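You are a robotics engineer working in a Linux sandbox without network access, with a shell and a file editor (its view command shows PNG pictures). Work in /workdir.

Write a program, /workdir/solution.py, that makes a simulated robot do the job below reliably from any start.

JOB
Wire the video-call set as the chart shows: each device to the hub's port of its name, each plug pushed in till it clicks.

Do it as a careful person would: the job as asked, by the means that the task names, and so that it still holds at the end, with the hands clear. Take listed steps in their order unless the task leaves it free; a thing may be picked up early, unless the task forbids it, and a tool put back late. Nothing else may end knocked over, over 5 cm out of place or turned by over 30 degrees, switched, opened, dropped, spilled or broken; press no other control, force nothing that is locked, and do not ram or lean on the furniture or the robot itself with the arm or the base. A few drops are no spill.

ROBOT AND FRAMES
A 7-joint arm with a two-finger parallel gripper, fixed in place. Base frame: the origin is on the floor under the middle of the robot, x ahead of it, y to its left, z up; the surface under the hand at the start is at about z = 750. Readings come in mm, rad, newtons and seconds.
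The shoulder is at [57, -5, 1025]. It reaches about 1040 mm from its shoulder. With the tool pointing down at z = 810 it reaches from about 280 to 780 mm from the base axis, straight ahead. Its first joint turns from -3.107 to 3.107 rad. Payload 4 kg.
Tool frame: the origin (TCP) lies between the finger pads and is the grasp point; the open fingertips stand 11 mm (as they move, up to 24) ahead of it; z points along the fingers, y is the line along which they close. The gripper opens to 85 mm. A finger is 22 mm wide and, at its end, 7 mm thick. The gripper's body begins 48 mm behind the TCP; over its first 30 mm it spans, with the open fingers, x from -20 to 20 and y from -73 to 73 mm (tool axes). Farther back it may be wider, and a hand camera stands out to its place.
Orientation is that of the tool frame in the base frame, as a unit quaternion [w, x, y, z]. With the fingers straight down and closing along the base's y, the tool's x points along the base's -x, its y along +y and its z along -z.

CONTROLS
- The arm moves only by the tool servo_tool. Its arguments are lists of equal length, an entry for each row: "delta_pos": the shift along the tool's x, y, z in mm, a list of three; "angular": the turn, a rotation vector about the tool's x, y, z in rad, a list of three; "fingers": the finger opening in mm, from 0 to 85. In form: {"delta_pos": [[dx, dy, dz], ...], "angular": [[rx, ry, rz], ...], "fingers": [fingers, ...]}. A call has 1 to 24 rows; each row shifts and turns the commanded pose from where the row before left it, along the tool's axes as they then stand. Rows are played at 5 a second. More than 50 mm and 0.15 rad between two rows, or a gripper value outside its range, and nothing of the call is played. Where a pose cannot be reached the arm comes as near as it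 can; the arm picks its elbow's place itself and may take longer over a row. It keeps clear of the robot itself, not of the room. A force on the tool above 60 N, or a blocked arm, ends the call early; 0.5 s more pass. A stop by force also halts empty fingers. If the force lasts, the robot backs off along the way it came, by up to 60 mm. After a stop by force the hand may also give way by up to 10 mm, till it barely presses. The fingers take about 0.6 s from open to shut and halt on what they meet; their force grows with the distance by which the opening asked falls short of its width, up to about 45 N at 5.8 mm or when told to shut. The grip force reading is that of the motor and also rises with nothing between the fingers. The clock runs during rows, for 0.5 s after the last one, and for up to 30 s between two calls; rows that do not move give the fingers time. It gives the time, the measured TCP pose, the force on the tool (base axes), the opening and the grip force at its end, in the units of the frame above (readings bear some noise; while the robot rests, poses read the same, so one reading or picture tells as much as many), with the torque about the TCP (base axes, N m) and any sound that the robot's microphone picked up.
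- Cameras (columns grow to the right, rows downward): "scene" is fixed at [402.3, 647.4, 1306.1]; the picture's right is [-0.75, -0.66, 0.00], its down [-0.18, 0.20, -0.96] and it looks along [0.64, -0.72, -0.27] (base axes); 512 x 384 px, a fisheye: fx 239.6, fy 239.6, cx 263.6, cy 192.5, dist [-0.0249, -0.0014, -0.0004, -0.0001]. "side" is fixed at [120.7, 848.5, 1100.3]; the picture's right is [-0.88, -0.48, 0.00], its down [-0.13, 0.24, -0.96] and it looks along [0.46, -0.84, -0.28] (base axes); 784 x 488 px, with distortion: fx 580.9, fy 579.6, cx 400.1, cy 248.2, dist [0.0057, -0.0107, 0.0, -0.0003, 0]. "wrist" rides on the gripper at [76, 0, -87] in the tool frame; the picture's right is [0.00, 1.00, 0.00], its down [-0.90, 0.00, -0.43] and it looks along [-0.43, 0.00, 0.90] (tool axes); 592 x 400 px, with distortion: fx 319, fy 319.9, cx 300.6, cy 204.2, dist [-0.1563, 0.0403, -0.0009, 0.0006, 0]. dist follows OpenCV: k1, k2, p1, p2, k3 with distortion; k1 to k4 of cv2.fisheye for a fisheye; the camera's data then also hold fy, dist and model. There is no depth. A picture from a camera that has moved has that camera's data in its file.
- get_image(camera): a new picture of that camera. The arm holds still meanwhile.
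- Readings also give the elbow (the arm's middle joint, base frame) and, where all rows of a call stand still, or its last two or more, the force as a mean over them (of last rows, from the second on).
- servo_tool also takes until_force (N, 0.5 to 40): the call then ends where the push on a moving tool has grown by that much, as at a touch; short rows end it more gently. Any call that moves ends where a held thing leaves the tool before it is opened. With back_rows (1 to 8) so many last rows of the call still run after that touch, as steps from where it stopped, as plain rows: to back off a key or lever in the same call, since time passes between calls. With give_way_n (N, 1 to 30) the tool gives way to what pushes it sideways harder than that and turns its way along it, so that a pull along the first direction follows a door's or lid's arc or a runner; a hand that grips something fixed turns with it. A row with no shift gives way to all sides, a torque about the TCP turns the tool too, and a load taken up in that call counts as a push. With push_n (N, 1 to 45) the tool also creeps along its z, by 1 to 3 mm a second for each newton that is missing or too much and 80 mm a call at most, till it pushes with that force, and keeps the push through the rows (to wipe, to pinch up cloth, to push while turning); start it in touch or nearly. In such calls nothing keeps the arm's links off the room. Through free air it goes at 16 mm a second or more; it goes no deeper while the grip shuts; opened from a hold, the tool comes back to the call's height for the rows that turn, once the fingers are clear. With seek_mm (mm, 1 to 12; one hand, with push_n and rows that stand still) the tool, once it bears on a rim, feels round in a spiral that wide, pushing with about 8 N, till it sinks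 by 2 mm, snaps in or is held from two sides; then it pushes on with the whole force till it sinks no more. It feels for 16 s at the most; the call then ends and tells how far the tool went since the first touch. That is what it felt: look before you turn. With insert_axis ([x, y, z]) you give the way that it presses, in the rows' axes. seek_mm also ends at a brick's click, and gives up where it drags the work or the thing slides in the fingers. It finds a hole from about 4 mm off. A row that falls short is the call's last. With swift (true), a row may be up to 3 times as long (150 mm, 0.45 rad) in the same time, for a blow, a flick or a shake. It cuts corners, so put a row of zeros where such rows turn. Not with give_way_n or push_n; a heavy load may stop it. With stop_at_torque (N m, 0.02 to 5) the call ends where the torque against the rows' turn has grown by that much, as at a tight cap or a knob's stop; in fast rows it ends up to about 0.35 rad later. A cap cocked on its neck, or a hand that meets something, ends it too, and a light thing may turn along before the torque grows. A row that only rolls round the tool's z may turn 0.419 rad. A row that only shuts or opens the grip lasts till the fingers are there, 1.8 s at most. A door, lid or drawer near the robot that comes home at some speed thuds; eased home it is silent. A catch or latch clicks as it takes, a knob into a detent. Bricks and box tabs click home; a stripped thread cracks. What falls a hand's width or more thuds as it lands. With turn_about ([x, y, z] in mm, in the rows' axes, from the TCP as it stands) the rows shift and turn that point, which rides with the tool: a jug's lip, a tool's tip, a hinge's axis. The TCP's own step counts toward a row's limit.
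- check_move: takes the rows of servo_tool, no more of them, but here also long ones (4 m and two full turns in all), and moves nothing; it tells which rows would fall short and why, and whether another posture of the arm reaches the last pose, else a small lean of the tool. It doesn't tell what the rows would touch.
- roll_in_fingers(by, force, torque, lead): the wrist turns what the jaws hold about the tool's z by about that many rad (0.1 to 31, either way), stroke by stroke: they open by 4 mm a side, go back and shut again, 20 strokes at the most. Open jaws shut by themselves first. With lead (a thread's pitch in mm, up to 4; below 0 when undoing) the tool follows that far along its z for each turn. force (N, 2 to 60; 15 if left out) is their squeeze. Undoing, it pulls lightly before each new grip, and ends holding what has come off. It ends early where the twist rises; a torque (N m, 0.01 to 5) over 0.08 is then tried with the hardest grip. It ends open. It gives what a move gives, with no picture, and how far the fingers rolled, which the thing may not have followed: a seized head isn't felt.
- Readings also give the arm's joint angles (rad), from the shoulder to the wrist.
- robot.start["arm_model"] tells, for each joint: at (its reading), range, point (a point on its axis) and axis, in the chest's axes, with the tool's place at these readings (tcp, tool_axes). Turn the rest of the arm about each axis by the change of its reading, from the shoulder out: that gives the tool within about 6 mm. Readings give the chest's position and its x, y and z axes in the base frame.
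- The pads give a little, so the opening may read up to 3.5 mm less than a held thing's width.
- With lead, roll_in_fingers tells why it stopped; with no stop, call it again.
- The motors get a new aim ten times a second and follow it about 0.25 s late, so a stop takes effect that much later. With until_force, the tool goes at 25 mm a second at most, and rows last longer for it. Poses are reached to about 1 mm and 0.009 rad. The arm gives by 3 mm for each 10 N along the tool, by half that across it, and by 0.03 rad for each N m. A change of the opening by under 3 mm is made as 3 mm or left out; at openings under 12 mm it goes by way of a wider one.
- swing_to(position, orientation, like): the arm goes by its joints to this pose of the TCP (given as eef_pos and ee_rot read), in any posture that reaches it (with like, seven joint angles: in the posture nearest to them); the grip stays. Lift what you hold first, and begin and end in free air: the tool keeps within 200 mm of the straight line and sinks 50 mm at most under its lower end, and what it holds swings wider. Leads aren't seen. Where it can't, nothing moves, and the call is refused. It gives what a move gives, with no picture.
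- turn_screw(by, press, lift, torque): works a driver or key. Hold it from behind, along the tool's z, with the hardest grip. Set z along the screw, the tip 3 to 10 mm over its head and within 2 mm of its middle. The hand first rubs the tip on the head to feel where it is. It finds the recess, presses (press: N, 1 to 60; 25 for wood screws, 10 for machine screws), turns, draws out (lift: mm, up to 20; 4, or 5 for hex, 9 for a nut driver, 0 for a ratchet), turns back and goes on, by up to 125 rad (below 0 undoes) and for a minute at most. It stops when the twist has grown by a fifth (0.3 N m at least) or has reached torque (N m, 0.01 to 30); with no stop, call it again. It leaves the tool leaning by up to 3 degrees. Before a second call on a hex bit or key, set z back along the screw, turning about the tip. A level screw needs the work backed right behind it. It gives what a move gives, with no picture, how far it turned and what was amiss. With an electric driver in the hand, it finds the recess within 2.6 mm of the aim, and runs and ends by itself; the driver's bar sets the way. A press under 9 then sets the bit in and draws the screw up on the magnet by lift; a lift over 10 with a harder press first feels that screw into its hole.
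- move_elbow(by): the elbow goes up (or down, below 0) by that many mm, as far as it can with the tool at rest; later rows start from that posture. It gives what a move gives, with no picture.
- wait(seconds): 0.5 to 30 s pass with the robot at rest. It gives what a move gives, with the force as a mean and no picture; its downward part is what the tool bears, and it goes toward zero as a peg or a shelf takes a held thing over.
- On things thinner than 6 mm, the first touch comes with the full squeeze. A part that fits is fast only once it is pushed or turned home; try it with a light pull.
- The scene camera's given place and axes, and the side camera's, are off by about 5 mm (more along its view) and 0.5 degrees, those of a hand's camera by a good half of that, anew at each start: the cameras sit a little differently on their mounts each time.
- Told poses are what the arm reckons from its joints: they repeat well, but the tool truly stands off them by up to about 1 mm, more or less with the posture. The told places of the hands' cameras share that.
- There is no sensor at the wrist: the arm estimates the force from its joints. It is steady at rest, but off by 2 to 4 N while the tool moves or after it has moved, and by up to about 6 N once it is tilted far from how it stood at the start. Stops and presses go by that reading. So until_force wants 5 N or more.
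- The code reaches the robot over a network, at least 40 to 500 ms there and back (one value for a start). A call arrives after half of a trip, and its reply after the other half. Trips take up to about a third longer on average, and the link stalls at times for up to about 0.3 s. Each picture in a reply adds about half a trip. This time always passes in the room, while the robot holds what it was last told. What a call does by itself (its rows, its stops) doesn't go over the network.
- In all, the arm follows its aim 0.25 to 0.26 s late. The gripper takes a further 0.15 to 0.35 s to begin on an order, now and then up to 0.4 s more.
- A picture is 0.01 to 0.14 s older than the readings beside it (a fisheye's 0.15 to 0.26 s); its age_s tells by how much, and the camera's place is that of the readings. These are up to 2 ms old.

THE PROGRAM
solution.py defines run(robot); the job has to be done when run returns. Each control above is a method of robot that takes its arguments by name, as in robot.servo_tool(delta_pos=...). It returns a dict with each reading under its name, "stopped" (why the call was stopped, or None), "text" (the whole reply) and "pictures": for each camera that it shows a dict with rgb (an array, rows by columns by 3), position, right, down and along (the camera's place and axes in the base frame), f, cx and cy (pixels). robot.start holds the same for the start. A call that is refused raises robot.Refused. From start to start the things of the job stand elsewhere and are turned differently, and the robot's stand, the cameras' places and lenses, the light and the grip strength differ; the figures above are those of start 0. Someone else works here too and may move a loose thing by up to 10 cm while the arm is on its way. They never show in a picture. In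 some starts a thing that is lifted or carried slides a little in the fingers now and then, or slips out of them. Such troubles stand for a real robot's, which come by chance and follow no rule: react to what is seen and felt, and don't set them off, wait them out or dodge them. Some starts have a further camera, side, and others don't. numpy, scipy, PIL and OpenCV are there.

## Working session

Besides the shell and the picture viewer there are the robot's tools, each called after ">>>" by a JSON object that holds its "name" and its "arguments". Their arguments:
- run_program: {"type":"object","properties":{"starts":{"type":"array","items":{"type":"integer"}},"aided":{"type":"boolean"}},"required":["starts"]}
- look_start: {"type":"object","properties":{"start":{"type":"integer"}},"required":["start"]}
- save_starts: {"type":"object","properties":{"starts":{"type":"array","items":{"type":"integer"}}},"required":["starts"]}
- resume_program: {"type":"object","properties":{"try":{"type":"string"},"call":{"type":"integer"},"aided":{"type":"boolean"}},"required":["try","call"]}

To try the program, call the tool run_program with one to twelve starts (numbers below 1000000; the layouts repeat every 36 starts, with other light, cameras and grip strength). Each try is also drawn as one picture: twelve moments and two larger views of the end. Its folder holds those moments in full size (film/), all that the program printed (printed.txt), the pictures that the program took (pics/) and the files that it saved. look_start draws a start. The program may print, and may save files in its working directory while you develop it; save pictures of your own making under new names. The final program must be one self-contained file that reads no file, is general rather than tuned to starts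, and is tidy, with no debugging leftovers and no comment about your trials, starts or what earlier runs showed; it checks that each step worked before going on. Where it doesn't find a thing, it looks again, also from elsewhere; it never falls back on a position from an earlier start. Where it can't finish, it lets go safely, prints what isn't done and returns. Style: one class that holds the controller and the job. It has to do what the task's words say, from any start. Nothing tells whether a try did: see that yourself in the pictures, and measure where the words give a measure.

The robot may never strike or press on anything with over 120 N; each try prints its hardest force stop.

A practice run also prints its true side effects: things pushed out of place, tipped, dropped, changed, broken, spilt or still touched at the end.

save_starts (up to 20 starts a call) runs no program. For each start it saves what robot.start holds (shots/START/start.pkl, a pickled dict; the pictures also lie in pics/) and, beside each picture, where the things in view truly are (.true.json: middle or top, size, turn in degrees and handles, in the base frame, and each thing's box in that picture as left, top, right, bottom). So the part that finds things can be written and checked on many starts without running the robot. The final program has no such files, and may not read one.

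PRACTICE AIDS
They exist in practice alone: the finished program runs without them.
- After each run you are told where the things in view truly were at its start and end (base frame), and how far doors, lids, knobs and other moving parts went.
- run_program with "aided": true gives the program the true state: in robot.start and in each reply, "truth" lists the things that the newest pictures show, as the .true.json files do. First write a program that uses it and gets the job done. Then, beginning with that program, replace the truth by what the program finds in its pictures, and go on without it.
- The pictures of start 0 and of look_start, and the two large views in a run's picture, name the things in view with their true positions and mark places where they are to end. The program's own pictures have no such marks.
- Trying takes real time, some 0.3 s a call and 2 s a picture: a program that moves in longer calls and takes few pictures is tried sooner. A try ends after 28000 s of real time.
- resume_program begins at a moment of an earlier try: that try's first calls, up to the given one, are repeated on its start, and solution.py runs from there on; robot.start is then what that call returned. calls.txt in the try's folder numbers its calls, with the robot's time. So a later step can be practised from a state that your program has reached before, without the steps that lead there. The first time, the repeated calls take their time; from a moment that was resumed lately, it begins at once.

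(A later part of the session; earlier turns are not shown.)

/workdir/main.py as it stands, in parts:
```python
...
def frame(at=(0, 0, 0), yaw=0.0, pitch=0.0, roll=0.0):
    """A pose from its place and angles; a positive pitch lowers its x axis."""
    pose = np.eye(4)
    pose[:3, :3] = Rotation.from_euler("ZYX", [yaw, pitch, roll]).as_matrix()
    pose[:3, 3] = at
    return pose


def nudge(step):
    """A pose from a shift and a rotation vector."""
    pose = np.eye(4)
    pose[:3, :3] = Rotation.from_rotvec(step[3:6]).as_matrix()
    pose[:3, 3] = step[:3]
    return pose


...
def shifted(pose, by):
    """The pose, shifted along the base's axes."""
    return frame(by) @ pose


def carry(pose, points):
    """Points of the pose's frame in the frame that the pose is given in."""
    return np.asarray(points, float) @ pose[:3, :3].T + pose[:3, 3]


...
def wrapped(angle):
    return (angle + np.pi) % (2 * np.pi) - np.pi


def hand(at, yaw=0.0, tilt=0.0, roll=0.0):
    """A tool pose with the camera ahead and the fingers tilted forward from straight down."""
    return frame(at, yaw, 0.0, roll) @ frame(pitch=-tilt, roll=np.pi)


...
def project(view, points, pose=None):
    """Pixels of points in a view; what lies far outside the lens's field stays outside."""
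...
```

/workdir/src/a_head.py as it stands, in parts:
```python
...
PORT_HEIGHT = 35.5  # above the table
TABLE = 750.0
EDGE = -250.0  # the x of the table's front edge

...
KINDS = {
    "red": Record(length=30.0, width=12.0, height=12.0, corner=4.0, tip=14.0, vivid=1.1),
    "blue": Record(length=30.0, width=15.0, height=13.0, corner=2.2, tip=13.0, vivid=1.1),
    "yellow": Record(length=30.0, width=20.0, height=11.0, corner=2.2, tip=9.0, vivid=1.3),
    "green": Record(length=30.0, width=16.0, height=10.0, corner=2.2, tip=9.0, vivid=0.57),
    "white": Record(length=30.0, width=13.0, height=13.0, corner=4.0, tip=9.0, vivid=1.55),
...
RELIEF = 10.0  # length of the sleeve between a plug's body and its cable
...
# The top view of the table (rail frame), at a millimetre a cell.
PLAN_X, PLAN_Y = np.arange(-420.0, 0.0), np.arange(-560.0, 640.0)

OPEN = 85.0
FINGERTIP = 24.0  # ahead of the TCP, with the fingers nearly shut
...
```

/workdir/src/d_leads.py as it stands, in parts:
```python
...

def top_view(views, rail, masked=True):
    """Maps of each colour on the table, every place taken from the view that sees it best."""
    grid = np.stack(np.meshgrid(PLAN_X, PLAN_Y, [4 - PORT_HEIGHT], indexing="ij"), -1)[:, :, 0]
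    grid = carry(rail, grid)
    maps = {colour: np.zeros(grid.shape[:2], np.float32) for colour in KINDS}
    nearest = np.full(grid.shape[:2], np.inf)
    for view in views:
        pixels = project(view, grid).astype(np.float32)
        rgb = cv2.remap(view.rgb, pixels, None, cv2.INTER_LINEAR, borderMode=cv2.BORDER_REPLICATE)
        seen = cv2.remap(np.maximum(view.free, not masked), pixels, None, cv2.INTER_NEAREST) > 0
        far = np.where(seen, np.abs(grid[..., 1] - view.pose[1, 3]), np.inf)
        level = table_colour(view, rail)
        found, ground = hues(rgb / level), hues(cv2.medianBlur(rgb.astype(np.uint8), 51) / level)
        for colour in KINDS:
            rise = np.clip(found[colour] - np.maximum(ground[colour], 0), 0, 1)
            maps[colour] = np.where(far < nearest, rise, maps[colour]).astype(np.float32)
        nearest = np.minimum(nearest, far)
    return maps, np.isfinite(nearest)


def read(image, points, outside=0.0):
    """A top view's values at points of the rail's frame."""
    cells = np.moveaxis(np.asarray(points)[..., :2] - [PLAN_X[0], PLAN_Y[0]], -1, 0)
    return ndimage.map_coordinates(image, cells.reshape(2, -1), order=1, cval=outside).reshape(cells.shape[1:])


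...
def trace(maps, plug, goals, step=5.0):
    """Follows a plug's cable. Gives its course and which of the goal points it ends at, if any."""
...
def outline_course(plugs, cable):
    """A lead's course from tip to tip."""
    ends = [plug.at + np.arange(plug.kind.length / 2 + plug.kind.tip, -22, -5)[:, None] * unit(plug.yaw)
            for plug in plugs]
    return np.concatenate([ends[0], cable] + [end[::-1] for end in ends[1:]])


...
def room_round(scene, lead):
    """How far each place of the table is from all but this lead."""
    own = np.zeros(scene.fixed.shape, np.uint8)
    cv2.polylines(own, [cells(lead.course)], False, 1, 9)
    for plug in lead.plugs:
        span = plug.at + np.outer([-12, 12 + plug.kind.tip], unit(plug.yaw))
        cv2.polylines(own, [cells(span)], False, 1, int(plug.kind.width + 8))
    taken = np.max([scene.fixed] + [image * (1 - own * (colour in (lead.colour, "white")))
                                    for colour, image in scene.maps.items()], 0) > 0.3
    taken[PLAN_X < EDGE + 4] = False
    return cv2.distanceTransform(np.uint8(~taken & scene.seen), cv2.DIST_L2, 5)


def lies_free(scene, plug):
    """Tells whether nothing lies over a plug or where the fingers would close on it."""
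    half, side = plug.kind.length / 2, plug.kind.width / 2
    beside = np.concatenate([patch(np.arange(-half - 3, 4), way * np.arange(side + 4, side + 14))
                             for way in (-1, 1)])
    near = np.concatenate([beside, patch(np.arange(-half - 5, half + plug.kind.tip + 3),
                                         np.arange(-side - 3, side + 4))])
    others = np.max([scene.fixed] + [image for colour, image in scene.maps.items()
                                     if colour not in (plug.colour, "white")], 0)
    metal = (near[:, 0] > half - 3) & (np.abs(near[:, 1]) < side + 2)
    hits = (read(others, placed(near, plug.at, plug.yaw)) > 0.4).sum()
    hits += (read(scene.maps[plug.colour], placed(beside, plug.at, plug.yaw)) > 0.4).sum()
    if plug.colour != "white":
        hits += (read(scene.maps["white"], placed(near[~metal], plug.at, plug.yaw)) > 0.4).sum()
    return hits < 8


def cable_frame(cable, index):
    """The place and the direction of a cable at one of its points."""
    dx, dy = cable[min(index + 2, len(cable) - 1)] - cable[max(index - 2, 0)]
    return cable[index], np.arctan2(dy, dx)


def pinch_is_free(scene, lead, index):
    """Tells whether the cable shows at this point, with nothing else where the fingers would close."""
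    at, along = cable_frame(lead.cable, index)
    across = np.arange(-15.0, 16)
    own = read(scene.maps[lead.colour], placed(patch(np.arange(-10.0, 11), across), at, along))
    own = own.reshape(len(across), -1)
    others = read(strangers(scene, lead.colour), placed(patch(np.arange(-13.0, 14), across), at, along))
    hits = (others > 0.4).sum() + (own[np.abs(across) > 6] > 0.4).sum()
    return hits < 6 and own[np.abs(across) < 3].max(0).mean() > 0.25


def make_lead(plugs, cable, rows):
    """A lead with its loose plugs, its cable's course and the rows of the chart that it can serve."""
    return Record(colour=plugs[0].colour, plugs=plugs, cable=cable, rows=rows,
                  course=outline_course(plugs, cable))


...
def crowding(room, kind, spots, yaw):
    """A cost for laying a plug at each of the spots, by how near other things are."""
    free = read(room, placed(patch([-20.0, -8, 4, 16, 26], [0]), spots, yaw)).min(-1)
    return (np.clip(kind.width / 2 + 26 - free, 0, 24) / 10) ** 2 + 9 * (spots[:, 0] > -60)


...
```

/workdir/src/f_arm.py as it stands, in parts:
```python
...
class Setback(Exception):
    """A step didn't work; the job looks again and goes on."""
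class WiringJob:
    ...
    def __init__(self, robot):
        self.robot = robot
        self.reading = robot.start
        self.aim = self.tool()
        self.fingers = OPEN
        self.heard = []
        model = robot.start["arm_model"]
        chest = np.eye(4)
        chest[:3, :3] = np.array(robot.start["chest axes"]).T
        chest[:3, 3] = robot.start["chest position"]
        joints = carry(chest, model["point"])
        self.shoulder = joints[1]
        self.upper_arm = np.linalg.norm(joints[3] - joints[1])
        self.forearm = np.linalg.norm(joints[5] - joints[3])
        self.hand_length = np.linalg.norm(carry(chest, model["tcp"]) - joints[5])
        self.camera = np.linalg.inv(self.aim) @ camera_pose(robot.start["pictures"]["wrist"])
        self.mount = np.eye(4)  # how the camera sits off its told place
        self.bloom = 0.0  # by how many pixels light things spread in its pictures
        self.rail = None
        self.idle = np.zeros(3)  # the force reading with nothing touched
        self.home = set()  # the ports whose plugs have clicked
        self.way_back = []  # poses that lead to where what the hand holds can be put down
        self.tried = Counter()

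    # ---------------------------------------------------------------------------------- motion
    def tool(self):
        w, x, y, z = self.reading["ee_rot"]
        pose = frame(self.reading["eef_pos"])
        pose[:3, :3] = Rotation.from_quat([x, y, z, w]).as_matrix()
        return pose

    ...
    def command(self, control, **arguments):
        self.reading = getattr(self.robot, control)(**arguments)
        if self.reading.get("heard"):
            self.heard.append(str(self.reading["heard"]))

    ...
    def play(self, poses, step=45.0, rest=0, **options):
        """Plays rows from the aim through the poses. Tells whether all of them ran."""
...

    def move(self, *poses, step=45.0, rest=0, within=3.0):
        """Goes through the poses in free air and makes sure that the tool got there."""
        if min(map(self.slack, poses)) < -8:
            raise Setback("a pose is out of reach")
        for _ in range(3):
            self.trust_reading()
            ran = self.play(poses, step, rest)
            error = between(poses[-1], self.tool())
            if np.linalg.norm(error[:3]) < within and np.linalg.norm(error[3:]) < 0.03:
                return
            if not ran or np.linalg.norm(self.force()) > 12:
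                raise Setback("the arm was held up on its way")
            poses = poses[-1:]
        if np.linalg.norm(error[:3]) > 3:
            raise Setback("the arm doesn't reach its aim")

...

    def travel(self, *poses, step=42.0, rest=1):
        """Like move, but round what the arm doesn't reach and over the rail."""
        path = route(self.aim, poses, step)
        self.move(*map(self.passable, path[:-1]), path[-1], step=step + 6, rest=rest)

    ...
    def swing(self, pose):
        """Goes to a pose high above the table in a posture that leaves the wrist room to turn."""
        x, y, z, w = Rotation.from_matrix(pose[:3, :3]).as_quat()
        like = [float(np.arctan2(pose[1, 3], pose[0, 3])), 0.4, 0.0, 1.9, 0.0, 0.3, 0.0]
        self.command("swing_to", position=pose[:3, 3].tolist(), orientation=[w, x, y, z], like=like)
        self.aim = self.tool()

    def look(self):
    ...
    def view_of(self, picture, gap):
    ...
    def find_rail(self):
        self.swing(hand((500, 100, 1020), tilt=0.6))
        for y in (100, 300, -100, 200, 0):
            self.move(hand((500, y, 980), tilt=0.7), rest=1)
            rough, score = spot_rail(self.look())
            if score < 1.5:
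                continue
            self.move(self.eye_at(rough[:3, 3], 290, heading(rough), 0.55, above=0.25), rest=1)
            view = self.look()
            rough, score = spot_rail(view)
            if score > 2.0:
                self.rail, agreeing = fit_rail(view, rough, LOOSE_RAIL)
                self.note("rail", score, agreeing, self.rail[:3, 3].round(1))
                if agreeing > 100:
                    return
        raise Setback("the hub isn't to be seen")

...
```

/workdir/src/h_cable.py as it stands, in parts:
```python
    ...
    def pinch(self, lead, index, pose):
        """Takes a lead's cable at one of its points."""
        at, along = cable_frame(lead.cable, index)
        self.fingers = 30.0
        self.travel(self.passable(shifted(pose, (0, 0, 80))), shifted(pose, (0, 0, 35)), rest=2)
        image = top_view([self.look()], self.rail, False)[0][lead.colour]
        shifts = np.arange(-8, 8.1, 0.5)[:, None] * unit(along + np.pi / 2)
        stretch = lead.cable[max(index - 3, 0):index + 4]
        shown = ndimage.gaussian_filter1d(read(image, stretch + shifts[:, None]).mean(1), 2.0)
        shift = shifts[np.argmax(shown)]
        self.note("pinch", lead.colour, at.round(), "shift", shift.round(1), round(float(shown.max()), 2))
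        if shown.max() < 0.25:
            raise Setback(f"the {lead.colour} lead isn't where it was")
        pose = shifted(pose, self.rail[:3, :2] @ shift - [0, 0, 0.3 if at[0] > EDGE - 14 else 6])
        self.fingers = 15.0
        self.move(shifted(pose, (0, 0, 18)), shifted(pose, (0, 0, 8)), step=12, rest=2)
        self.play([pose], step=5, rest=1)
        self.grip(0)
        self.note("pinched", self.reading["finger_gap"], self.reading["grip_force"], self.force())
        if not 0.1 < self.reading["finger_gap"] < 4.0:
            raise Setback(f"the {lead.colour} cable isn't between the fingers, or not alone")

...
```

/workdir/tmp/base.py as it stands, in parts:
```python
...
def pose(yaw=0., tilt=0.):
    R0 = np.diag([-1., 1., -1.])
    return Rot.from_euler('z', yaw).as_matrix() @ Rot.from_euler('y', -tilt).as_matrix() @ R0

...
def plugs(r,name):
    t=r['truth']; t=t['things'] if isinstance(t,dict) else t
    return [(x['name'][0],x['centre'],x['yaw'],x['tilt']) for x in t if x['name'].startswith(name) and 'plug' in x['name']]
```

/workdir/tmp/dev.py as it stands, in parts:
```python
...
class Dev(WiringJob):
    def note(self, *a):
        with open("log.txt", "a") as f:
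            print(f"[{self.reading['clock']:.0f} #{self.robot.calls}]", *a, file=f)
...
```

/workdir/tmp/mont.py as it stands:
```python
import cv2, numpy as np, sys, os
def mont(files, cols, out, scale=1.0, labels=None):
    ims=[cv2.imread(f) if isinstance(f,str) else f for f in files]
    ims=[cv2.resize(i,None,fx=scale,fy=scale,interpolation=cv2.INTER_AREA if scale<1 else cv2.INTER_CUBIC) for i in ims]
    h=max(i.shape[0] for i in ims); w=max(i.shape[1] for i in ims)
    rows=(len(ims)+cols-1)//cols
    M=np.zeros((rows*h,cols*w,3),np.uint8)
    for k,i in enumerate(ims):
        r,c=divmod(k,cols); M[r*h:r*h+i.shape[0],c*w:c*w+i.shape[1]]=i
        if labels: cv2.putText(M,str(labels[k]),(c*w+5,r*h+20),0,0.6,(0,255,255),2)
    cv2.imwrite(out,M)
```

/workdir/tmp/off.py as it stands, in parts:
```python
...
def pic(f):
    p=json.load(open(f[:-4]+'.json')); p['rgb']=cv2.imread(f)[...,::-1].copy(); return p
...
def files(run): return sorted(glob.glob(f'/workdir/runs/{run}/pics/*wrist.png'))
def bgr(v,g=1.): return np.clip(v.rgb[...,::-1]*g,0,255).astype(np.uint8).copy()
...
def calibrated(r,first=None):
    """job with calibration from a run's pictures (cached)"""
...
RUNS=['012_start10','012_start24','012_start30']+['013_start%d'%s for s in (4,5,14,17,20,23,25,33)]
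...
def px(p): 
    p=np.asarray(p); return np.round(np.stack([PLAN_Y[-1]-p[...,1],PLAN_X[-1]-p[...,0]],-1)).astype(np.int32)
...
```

View /workdir/tmp/a.png

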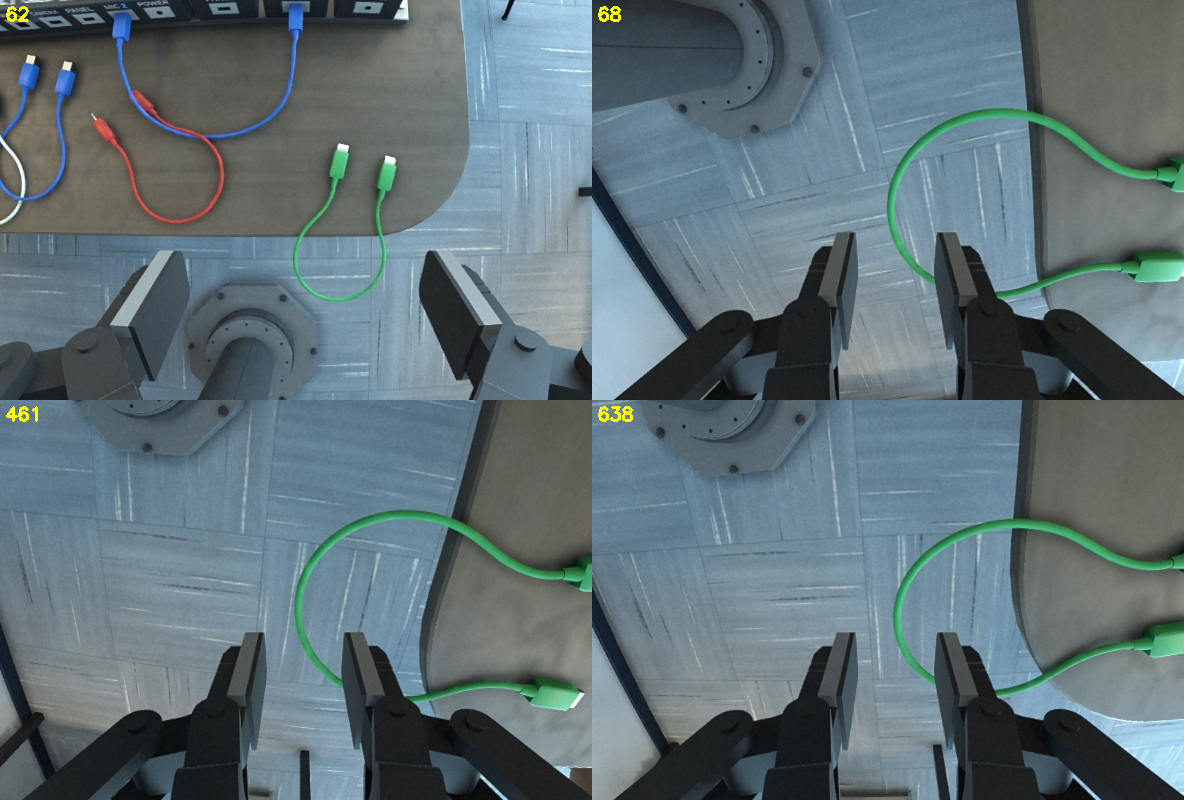

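```bash
cd /workdir && ls shots/24 shots/24/pics && python3 -c "
import json,glob
f=glob.glob('shots/24/pics/*side.true.json') or glob.glob('shots/24/pics/*.true.json')
d=json.load(open(f[0]))
for t in (d if isinstance(d,list) else d.get('things',d)): print(t)
" | cut -c1-260 | head -30
```

```text
shots/24:
pics
start.pkl

shots/24/pics:
000_scene.json
000_scene.png
000_scene.true.json
000_side.json
000_side.png
000_side.true.json
000_wrist.json
000_wrist.png
000_wrist.true.json
{'name': 'red lead', 'centre': [524.0, -18.0, 754.0], 'corners': [[510.0, -74.0, 755.0], [597.0, 6.0, 756.0], [566.0, 53.0, 756.0], [470.0, -12.0, 754.0]], 'top_z': 756.0, 'box': [445, 238, 510, 265]}
{'name': 'red plug', 'centre': [586.0, 69.0, 756.0], 'size': [12.0, 12.0, 54.0], 'yaw': -51.0, 'tilt': 90, 'foot_top_z': [750.0, 762.0], 'box': [427, 259, 453, 268]}
{'name': 'red plug', 'centre': [617.0, 21.0, 756.0], 'size': [12.0, 12.0, 54.0], 'yaw': -51.0, 'tilt': 90, 'foot_top_z': [750.0, 762.0], 'box': [421, 246, 445, 254]}
{'name': 'blue lead', 'centre': [559.0, 177.0, 754.0], 'corners': [[626.0, 133.0, 756.0], [638.0, 187.0, 756.0], [524.0, 221.0, 754.0], [511.0, 149.0, 755.0]], 'top_z': 756.0, 'box': [394, 274, 470, 315]}
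{'name': 'blue plug', 'centre': [662.0, 181.0, 756.0], 'size': [15.0, 13.0, 53.0], 'yaw': -103.0, 'tilt': 90, 'foot_top_z': [750.0, 763.0], 'box': [369, 277, 394, 291]}
{'name': 'blue plug', 'centre': [649.0, 127.0, 756.0], 'size': [15.0, 13.0, 53.0], 'yaw': -103.0, 'tilt': 90, 'foot_top_z': [750.0, 763.0], 'box': [386, 265, 412, 278]}
{'name': 'yellow lead', 'centre': [540.0, 518.0, 752.0], 'corners': [[586.0, 452.0, 755.0], [618.0, 498.0, 755.0], [529.0, 572.0, 752.0], [484.0, 514.0, 752.0]], 'top_z': 755.0, 'box': [318, 392, 412, 481]}
{'name': 'yellow plug', 'centre': [636.0, 485.0, 755.0], 'size': [20.0, 11.0, 49.0], 'yaw': -125.0, 'tilt': 90, 'foot_top_z': [750.0, 761.0], 'box': [299, 387, 322, 413]}
{'name': 'yellow plug', 'centre': [605.0, 439.0, 755.0], 'size': [20.0, 11.0, 49.0], 'yaw': -125.0, 'tilt': 90, 'foot_top_z': [750.0, 761.0], 'box': [335, 371, 358, 395]}
{'name': 'green lead', 'centre': [437.0, -216.0, 748.0], 'corners': [[503.0, -261.0, 755.0], [517.0, -207.0, 755.0], [408.0, -169.0, 745.0], [387.0, -239.0, 741.0]], 'top_z': 755.0, 'box': [504, 207, 563, 234]}
{'name': 'green plug', 'centre': [538.0, -213.0, 755.0], 'size': [16.0, 10.0, 49.0], 'yaw': -104.0, 'tilt': 90, 'foot_top_z': [750.0, 760.0], 'box': [485, 209, 504, 217]}
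{'name': 'green plug', 'centre': [525.0, -267.0, 755.0], 'size': [16.0, 10.0, 49.0], 'yaw': -104.0, 'tilt': 90, 'foot_top_z': [750.0, 760.0], 'box': [495, 202, 515, 209]}
{'name': 'blue lead', 'centre': [542.0, -78.0, 754.0], 'corners': [[598.0, -135.0, 756.0], [622.0, -85.0, 756.0], [522.0, -27.0, 755.0], [487.0, -91.0, 752.0]], 'top_z': 756.0, 'box': [445, 221, 507, 250]}
{'name': 'blue plug', 'centre': [645.0, -95.0, 756.0], 'size': [15.0, 13.0, 53.0], 'yaw': -114.0, 'tilt': 90, 'foot_top_z': [750.0, 763.0], 'box': [426, 220, 447, 230]}
{'name': 'blue plug', 'centre': [620.0, -146.0, 756.0], 'size': [15.0, 13.0, 53.0], 'yaw': -116.0, 'tilt': 90, 'foot_top_z': [750.0, 763.0], 'box': [444, 213, 462, 224]}
{'name': 'white lead', 'centre': [526.0, 239.0, 753.0], 'corners': [[496.0, 193.0, 752.0], [606.0, 229.0, 758.0], [593.0, 284.0, 756.0], [475.0, 263.0, 752.0]], 'top_z': 758.0, 'box': [398, 300, 480, 340]}
```

```bash
cd /workdir/tmp && cat > x.py <<'EOF'
from off import *
ims=[]
for r in RUNS[:11]:
    j=calibrated(r); vs=[j.view_of(pic(f),85) for f in files(r)[-3:]]
    grid=np.stack(np.meshgrid(PLAN_X,PLAN_Y,[-PORT_HEIGHT],indexing='ij'),-1)[:,:,0]; g=carry(j.rail,grid)
    out=np.zeros(g.shape,np.uint8); near=np.full(g.shape[:2],np.inf)
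    for v in vs:
        p=project(v,g).astype(np.float32); rgb=cv2.remap(bgr(v,1.3),p,None,cv2.INTER_LINEAR); seen=cv2.remap(v.free,p,None,cv2.INTER_NEAREST)>0
        far=np.where(seen,np.abs(g[...,1]-v.pose[1,3]),np.inf); out[far<near]=rgb[far<near]; near=np.minimum(near,far)
    im=out[::-1,::-1].copy()
    a=np.linspace(0,np.pi/2,10); R=110
    line=np.r_[[(-253,640)],np.c_[-253+R-R*np.cos(a),-470+R-R*np.sin(a)],[(0,-470)]]
    cv2.polylines(im,[px(line)],False,(0,0,255),1)
    ims.append(im)
mont(ims,3,'a.png',0.55,RUNS)
EOF
python3 x.py
```

```text
(no output)
```

View /workdir/tmp/a.png

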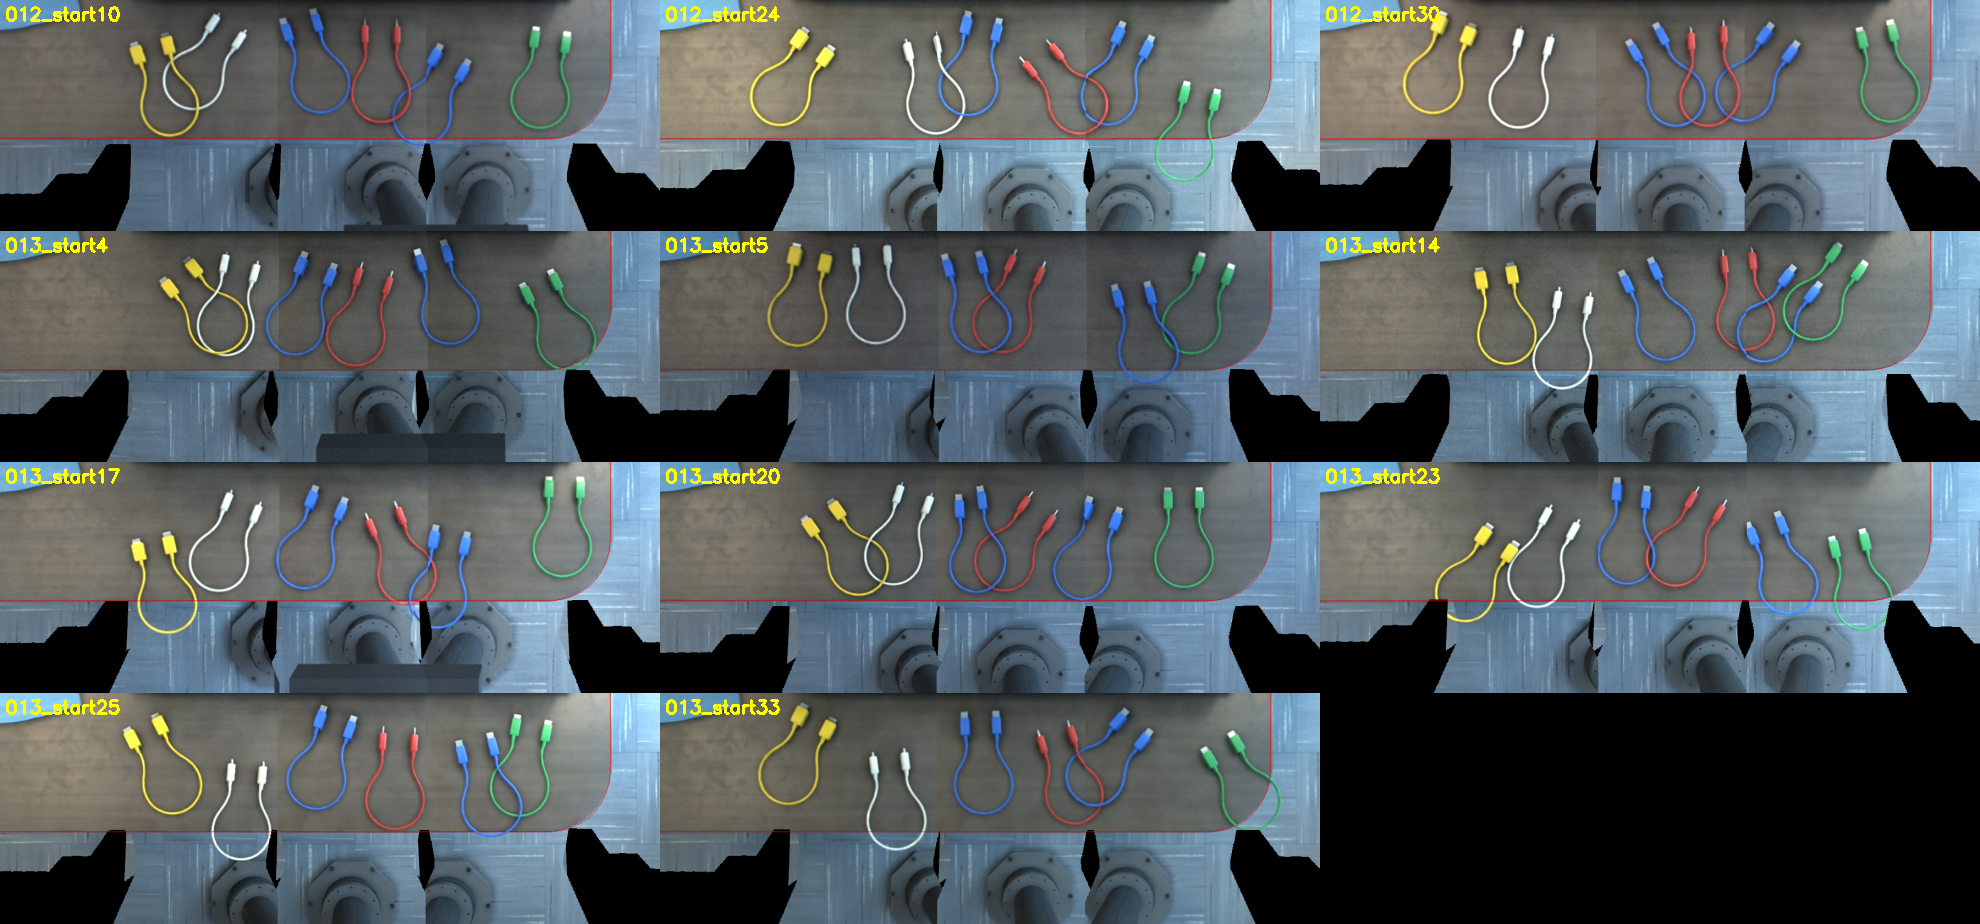

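```bash
cd /workdir/tmp && cat > x.py <<'EOF'
from off import *
s=pickle.load(open('/workdir/shots/4/start.pkl','rb')); m=s['arm_model']
print(m.keys()); print(np.array(m['axis']).round(2), np.array(m['point']).round(), m['at'])
def fk(q):
    T=np.eye(4); pts=[]
    for k in range(7):
        pts.append(carry(T,m['point'][k]))
        T=T@frame(m['point'][k])@nudge(np.r_[0,0,0,np.array(m['axis'][k])*(q[k]-m['at'][k])])@frame(-np.array(m['point'][k]))
    return np.array(pts)[[1,3,5]].round()+[0,0,1025], (carry(T,m['tcp'])+[0,0,1025]).round()
for q in ([1.302, 0.368, 0.014, 1.618, 0.492, 1.08, -1.508],[0.164, -0.436, 0.171, 2.386, 0.094, 0.73, -0.042],[-1.597, -0.394, -2.707, 1.609, 0.297, 1.005, -1.29]):
    print(fk(q))
EOF
python3 x.py; tail -22 ../runs/016_start4/log.txt | cut -c1-200;  sed -n 52,66p ../runs/016_start4/calls.txt
```

```text
dict_keys(['at', 'range', 'point', 'axis', 'slides', 'tcp', 'tool_axes'])
[[ 0.    0.    1.  ]
 [ 0.5   0.87  0.  ]
 [-0.36  0.21 -0.91]
 [-0.56  0.73  0.39]
 [-0.79 -0.62  0.02]
 [-0.62  0.79  0.  ]
 [ 0.   -0.    1.  ]] [[  60.    0. -128.]
 [  57.   -5.    0.]
 [ 131.  -54.  191.]
 [ 204.  -94.  384.]
 [ 364.   39.  383.]
 [ 448.  105.  381.]
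 [ 448.  105.  214.]] [-0.5215, 0.43406, -1.21143, 1.4289, 0.40439, 1.55247, 2.4768]
(array([[  65.,   -1., 1025.],
       [ 105.,  145., 1417.],
       [ 180.,  423., 1291.]]), array([ 315.,  421., 1012.]))
(array([[  61.,   -5., 1025.],
       [-113.,  -34., 1407.],
       [ 178.,  -17., 1290.]]), array([ 315.,  -15., 1012.]))
(array([[  55.,    0., 1025.],
       [  47.,  164., 1412.],
       [ 180.,  422., 1291.]]), array([ 315.,  422., 1013.]))
    row = self.advance(row)
  File "solution.py", line 1178, in advance
    scene = self.survey([-270, 0, 270] if row is None else [np.mean(row[2:])])
  File "solution.py", line 1021, in survey
    self.swing(self.aim)
    ~~~~~~~~~~^^^^^^^^^^
  File "solution.py", line 689, in swing
    self.command("swing_to", position=pose[:3, 3].tolist(), orientation=[w, x, y, z], like=like)
    ~~~~~~~~~~~~^^^^^^^^^^^^^^^^^^^^^^^^^^^^^^^^^^^^^^^^^^^^^^^^^^^^^^^^^^^^^^^^^^^^^^^^^^^^^^^^
  File "solution.py", line 605, in command
    self.reading = getattr(self.robot, control)(**arguments)
                   ~~~~~~~~~~~~~~~~~~~~~~~~~~~~^^^^^^^^^^^^^
  File "solution.py", line 1226, in call
    return getattr(self.inner, name)(**kw)
           ~~~~~~~~~~~~~~~~~~~~~~~~~^^^^^^
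           ~~~~~~~~~~~~^^
Refused: it found no way there; nothing moved

52 87.5 s servo_tool
53 89.0 s servo_tool
54 90.0 s servo_tool
55 91.6 s servo_tool
56 92.8 s servo_tool
57 92.9 s get_image
58 97.5 s servo_tool
59 97.6 s get_image
60 100.3 s servo_tool
61 100.4 s get_image
62 102.9 s servo_tool
63 103.0 s get_image
```

```bash
cd /workdir && cp -r src tmp/src_016 && python3 - <<'EOF'
import re
def sub(f,a,b,n=1):
    s=open('src/'+f).read(); assert s.count(a)>=1,(f,a); open('src/'+f,'w').write(s.replace(a,b) if n==0 else s.replace(a,b,n))

sub('a_head.py','EDGE = -250.0  # the x of the table\'s front edge','EDGE, END, ROUNDING = -253.0, -470.0, 110.0  # the table\'s front x, right y and corner radius')
sub('a_head.py','''PLAN_X, PLAN_Y = np.arange(-420.0, 0.0), np.arange(-560.0, 640.0)
''','''PLAN_X, PLAN_Y = np.arange(-420.0, 0.0), np.arange(-560.0, 640.0)
PLAN = np.stack(np.meshgrid(PLAN_X, PLAN_Y, indexing="ij"), -1)
''')
sub('d_leads.py','''def top_view(views, rail, masked=True):
    """Maps of each colour on the table, every place taken from the view that sees it best."""
    grid = np.stack(np.meshgrid(PLAN_X, PLAN_Y, [4 - PORT_HEIGHT], indexing="ij"), -1)[:, :, 0]
    grid = carry(rail, grid)
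''','''def overhang(points):
    """How far places of the top view lie beyond the table's edge."""
    beyond = np.array([EDGE, END]) + ROUNDING - points
    return np.linalg.norm(np.maximum(beyond, 0), axis=-1) - ROUNDING


def sag(points):
    """How far a cable hangs below the table's top at these places."""
    return 0.003 * np.clip(overhang(points), 0, 120) ** 2


def top_view(views, rail, masked=True):
    """Maps of each colour on the table, every place taken from the view that sees it best."""
    grid = carry(rail, np.dstack([PLAN, 4 - PORT_HEIGHT - sag(PLAN)]))
''')
sub('d_leads.py','    taken[PLAN_X < EDGE + 4] = False\n','    taken[overhang(PLAN) > -4] = False\n')
sub('d_leads.py','''    return (np.clip(kind.width / 2 + 26 - free, 0, 24) / 10) ** 2 + 9 * (spots[:, 0] > -60)''',
'''    off_limits = (spots[:, 0] > -60) | (overhang(spots) > -45)
    return (np.clip(kind.width / 2 + 26 - free, 0, 24) / 10) ** 2 + 9 * off_limits''')
sub('d_leads.py','''def make_lead(plugs, cable, rows):
    """A lead with its loose plugs, its cable's course and the rows of the chart that it can serve."""
    return Record(colour=plugs[0].colour, plugs=plugs, cable=cable, rows=rows,
                  course=outline_course(plugs, cable))
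''','''def make_lead(plugs, cable, rows, anchor=None):
    """A lead: its loose plugs, its cable, the chart's rows that it can serve, and its port, if any."""
    return Record(colour=plugs[0].colour, plugs=plugs, cable=cable, rows=rows, anchor=anchor,
                  course=outline_course(plugs, cable))


def hidden_plug(maps, colour, socket):
    """The plug and the cable of a lead that is followed from its port, or None."""
    kind = KINDS[colour]
    start = Record(colour=colour, kind=kind, at=socket + [kind.length / 2 + RELIEF, 0], yaw=0.0)
    path = trace(maps, start, [])[0][::-1]
    if len(path) < 30:
        return None
    at, along = cable_frame(path, 3)
    return Record(colour=colour, kind=kind, at=at, yaw=float(wrapped(along + np.pi)), score=0.0), path[8:]
''')
sub('d_leads.py','''    return hits < 8
''','''    return plug.score > 0 and hits < 8
''')
sub('d_leads.py','''    at, along = cable_frame(lead.cable, index)
    across = np.arange(-15.0, 16)
''','''    at, along = cable_frame(lead.cable, index)
    across = np.arange(-15.0, 16)
''')

sub('f_arm.py','''        self.reading = getattr(self.robot, control)(**arguments)
''','''        try:
            self.reading = getattr(self.robot, control)(**arguments)
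        except self.robot.Refused as refusal:
            raise Setback(f"{control} was refused: {refusal}") from None
''')
sub('f_arm.py','''        self.tried = Counter()
''','''        self.tried = Counter()  # the kinds of step taken since the last plug went home
        self.spent = []  # the places where the fingers took or laid something since then
''')
sub('f_arm.py','''        """Goes to a pose high above the table in a posture that leaves the wrist room to turn."""
        x, y, z, w = Rotation.from_matrix(pose[:3, :3]).as_quat()
        like = [float(np.arctan2(pose[1, 3], pose[0, 3])), 0.4, 0.0, 1.9, 0.0, 0.3, 0.0]
        self.command("swing_to", position=pose[:3, 3].tolist(), orientation=[w, x, y, z], like=like)
        self.aim = self.tool()
''','''        """Goes to a pose high above the table in a posture that leaves the joints room to turn."""
        x, y, z, w = Rotation.from_matrix(pose[:3, :3]).as_quat()
        like = [float(np.arctan2(pose[1, 3], pose[0, 3])), 0.4, 0.0, 1.9, 0.0, 0.3, 0.0]
        self.command("swing_to", position=pose[:3, 3].tolist(), orientation=[w, x, y, z], like=like)
        self.aim = self.tool()

    def unwind(self):
        """Gives the arm a fresh posture if a joint has run far. The hand has to be high up."""
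        if np.all(np.abs(self.reading["joint angles"])[::2] < (1.9, 2.1, 1.9, 2.2)):
            return
        for pose in (self.aim, hand((450, 100, 1060), tilt=0.4), hand((340, 0, 1060), tilt=0.1)):
            try:
                self.move(pose)
                return self.swing(pose)
            except Setback as trouble:
                self.note("unwind", trouble)
                self.aim = self.tool()
''')
sub('f_arm.py','''        self.swing(hand((500, 100, 1020), tilt=0.6))
''','''        self.unwind()
''')
sub('f_arm.py','''    def move(self, *poses, step=45.0, rest=0, within=3.0):''','''    def move(self, *poses, step=45.0, rest=0, within=3.0, **options):''')
sub('f_arm.py','''            ran = self.play(poses, step, rest)
''','''            ran = self.play(poses, step, rest, **options)
''')
sub('f_arm.py','''    def travel(self, *poses, step=42.0, rest=1):''','''    def travel(self, *poses, step=42.0, rest=1, **options):''')
sub('f_arm.py','''step=step + 6, rest=rest)''','''step=step + 6, rest=rest, **options)''')

sub('h_cable.py','''        pose = shifted(pose, self.rail[:3, :2] @ shift - [0, 0, 0.3 if at[0] > EDGE - 14 else 6])
''','''        deeper = 0.3 if overhang(at) < 20 else 4 + 1.3 * sag(at)
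        pose = shifted(pose, self.rail[:3, :2] @ shift - [0, 0, deeper])
''')
sub('h_cable.py','''        self.fingers = 30.0
''','''        self.spent.append(at)
        self.fingers = 30.0
''')
EOF
python3 - <<'EOF'
import pickle,numpy as np
for s in range(36):
    try: d=pickle.load(open(f'/workdir/shots/{s}/start.pkl','rb'))
    except Exception as e: print(s,e); continue
    print(s,np.round(d['joint angles'],1).tolist(),d['eef_pos'],np.round(d['ee_rot'],2).tolist()) if s%3==0 else None
EOF
```

```text
0 [-0.6, 0.4, -1.2, 1.5, 0.4, 1.5, 2.5] [452.0, 84.5, 1074.5] [0.0, 0.0, 1.0, 0.0]
3 [0.0, 0.2, 0.5, 1.6, -0.1, 1.3, -2.6] [435.4, -147.3, 1052.5] [0.0, 0.0, 1.0, 0.0]
6 [-0.0, 0.2, 0.4, 1.5, -0.1, 1.5, -2.7] [437.5, -140.4, 1092.5] [0.0, 0.0, 1.0, 0.0]
9 [-0.5, 0.5, -1.1, 1.4, 0.4, 1.5, 2.6] [490.0, 51.9, 1068.5] [-0.0, 0.0, 1.0, 0.0]
12 [0.0, 0.2, 0.3, 1.5, -0.1, 1.4, -2.8] [451.3, -89.1, 1087.9] [0.0, 0.0, 1.0, 0.0]
15 [-0.5, 0.3, -1.0, 1.7, 0.2, 1.3, 2.6] [405.0, 118.7, 1050.6] [0.0, 0.0, 1.0, 0.0]
18 [0.4, 0.3, -0.3, 1.6, 0.1, 1.3, 2.4] [382.7, 253.6, 1023.9] [-0.0, 0.0, 1.0, 0.0]
21 [0.0, 0.3, -0.7, 1.6, 0.2, 1.3, 2.4] [413.9, 200.0, 1023.5] [0.0, 0.0, 1.0, 0.0]
24 [2.1, -0.9, 1.3, 1.6, 0.8, 1.7, 2.4] [456.9, -49.4, 1041.1] [0.0, 0.0, 1.0, 0.0]
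27 [-0.1, 0.5, -0.7, 1.2, 0.3, 1.6, 2.6] [525.0, 138.1, 1092.0] [-0.0, 0.0, 1.0, 0.0]
30 [2.2, -0.8, 1.4, 1.6, 0.8, 1.7, 2.4] [460.1, -5.7, 1056.0] [0.0, 0.0, 1.0, 0.0]
33 [1.2, 0.3, -0.1, 1.5, 0.0, 1.3, 1.9] [220.0, 403.5, 1031.5] [0.0, 0.0, 1.0, -0.0]
```

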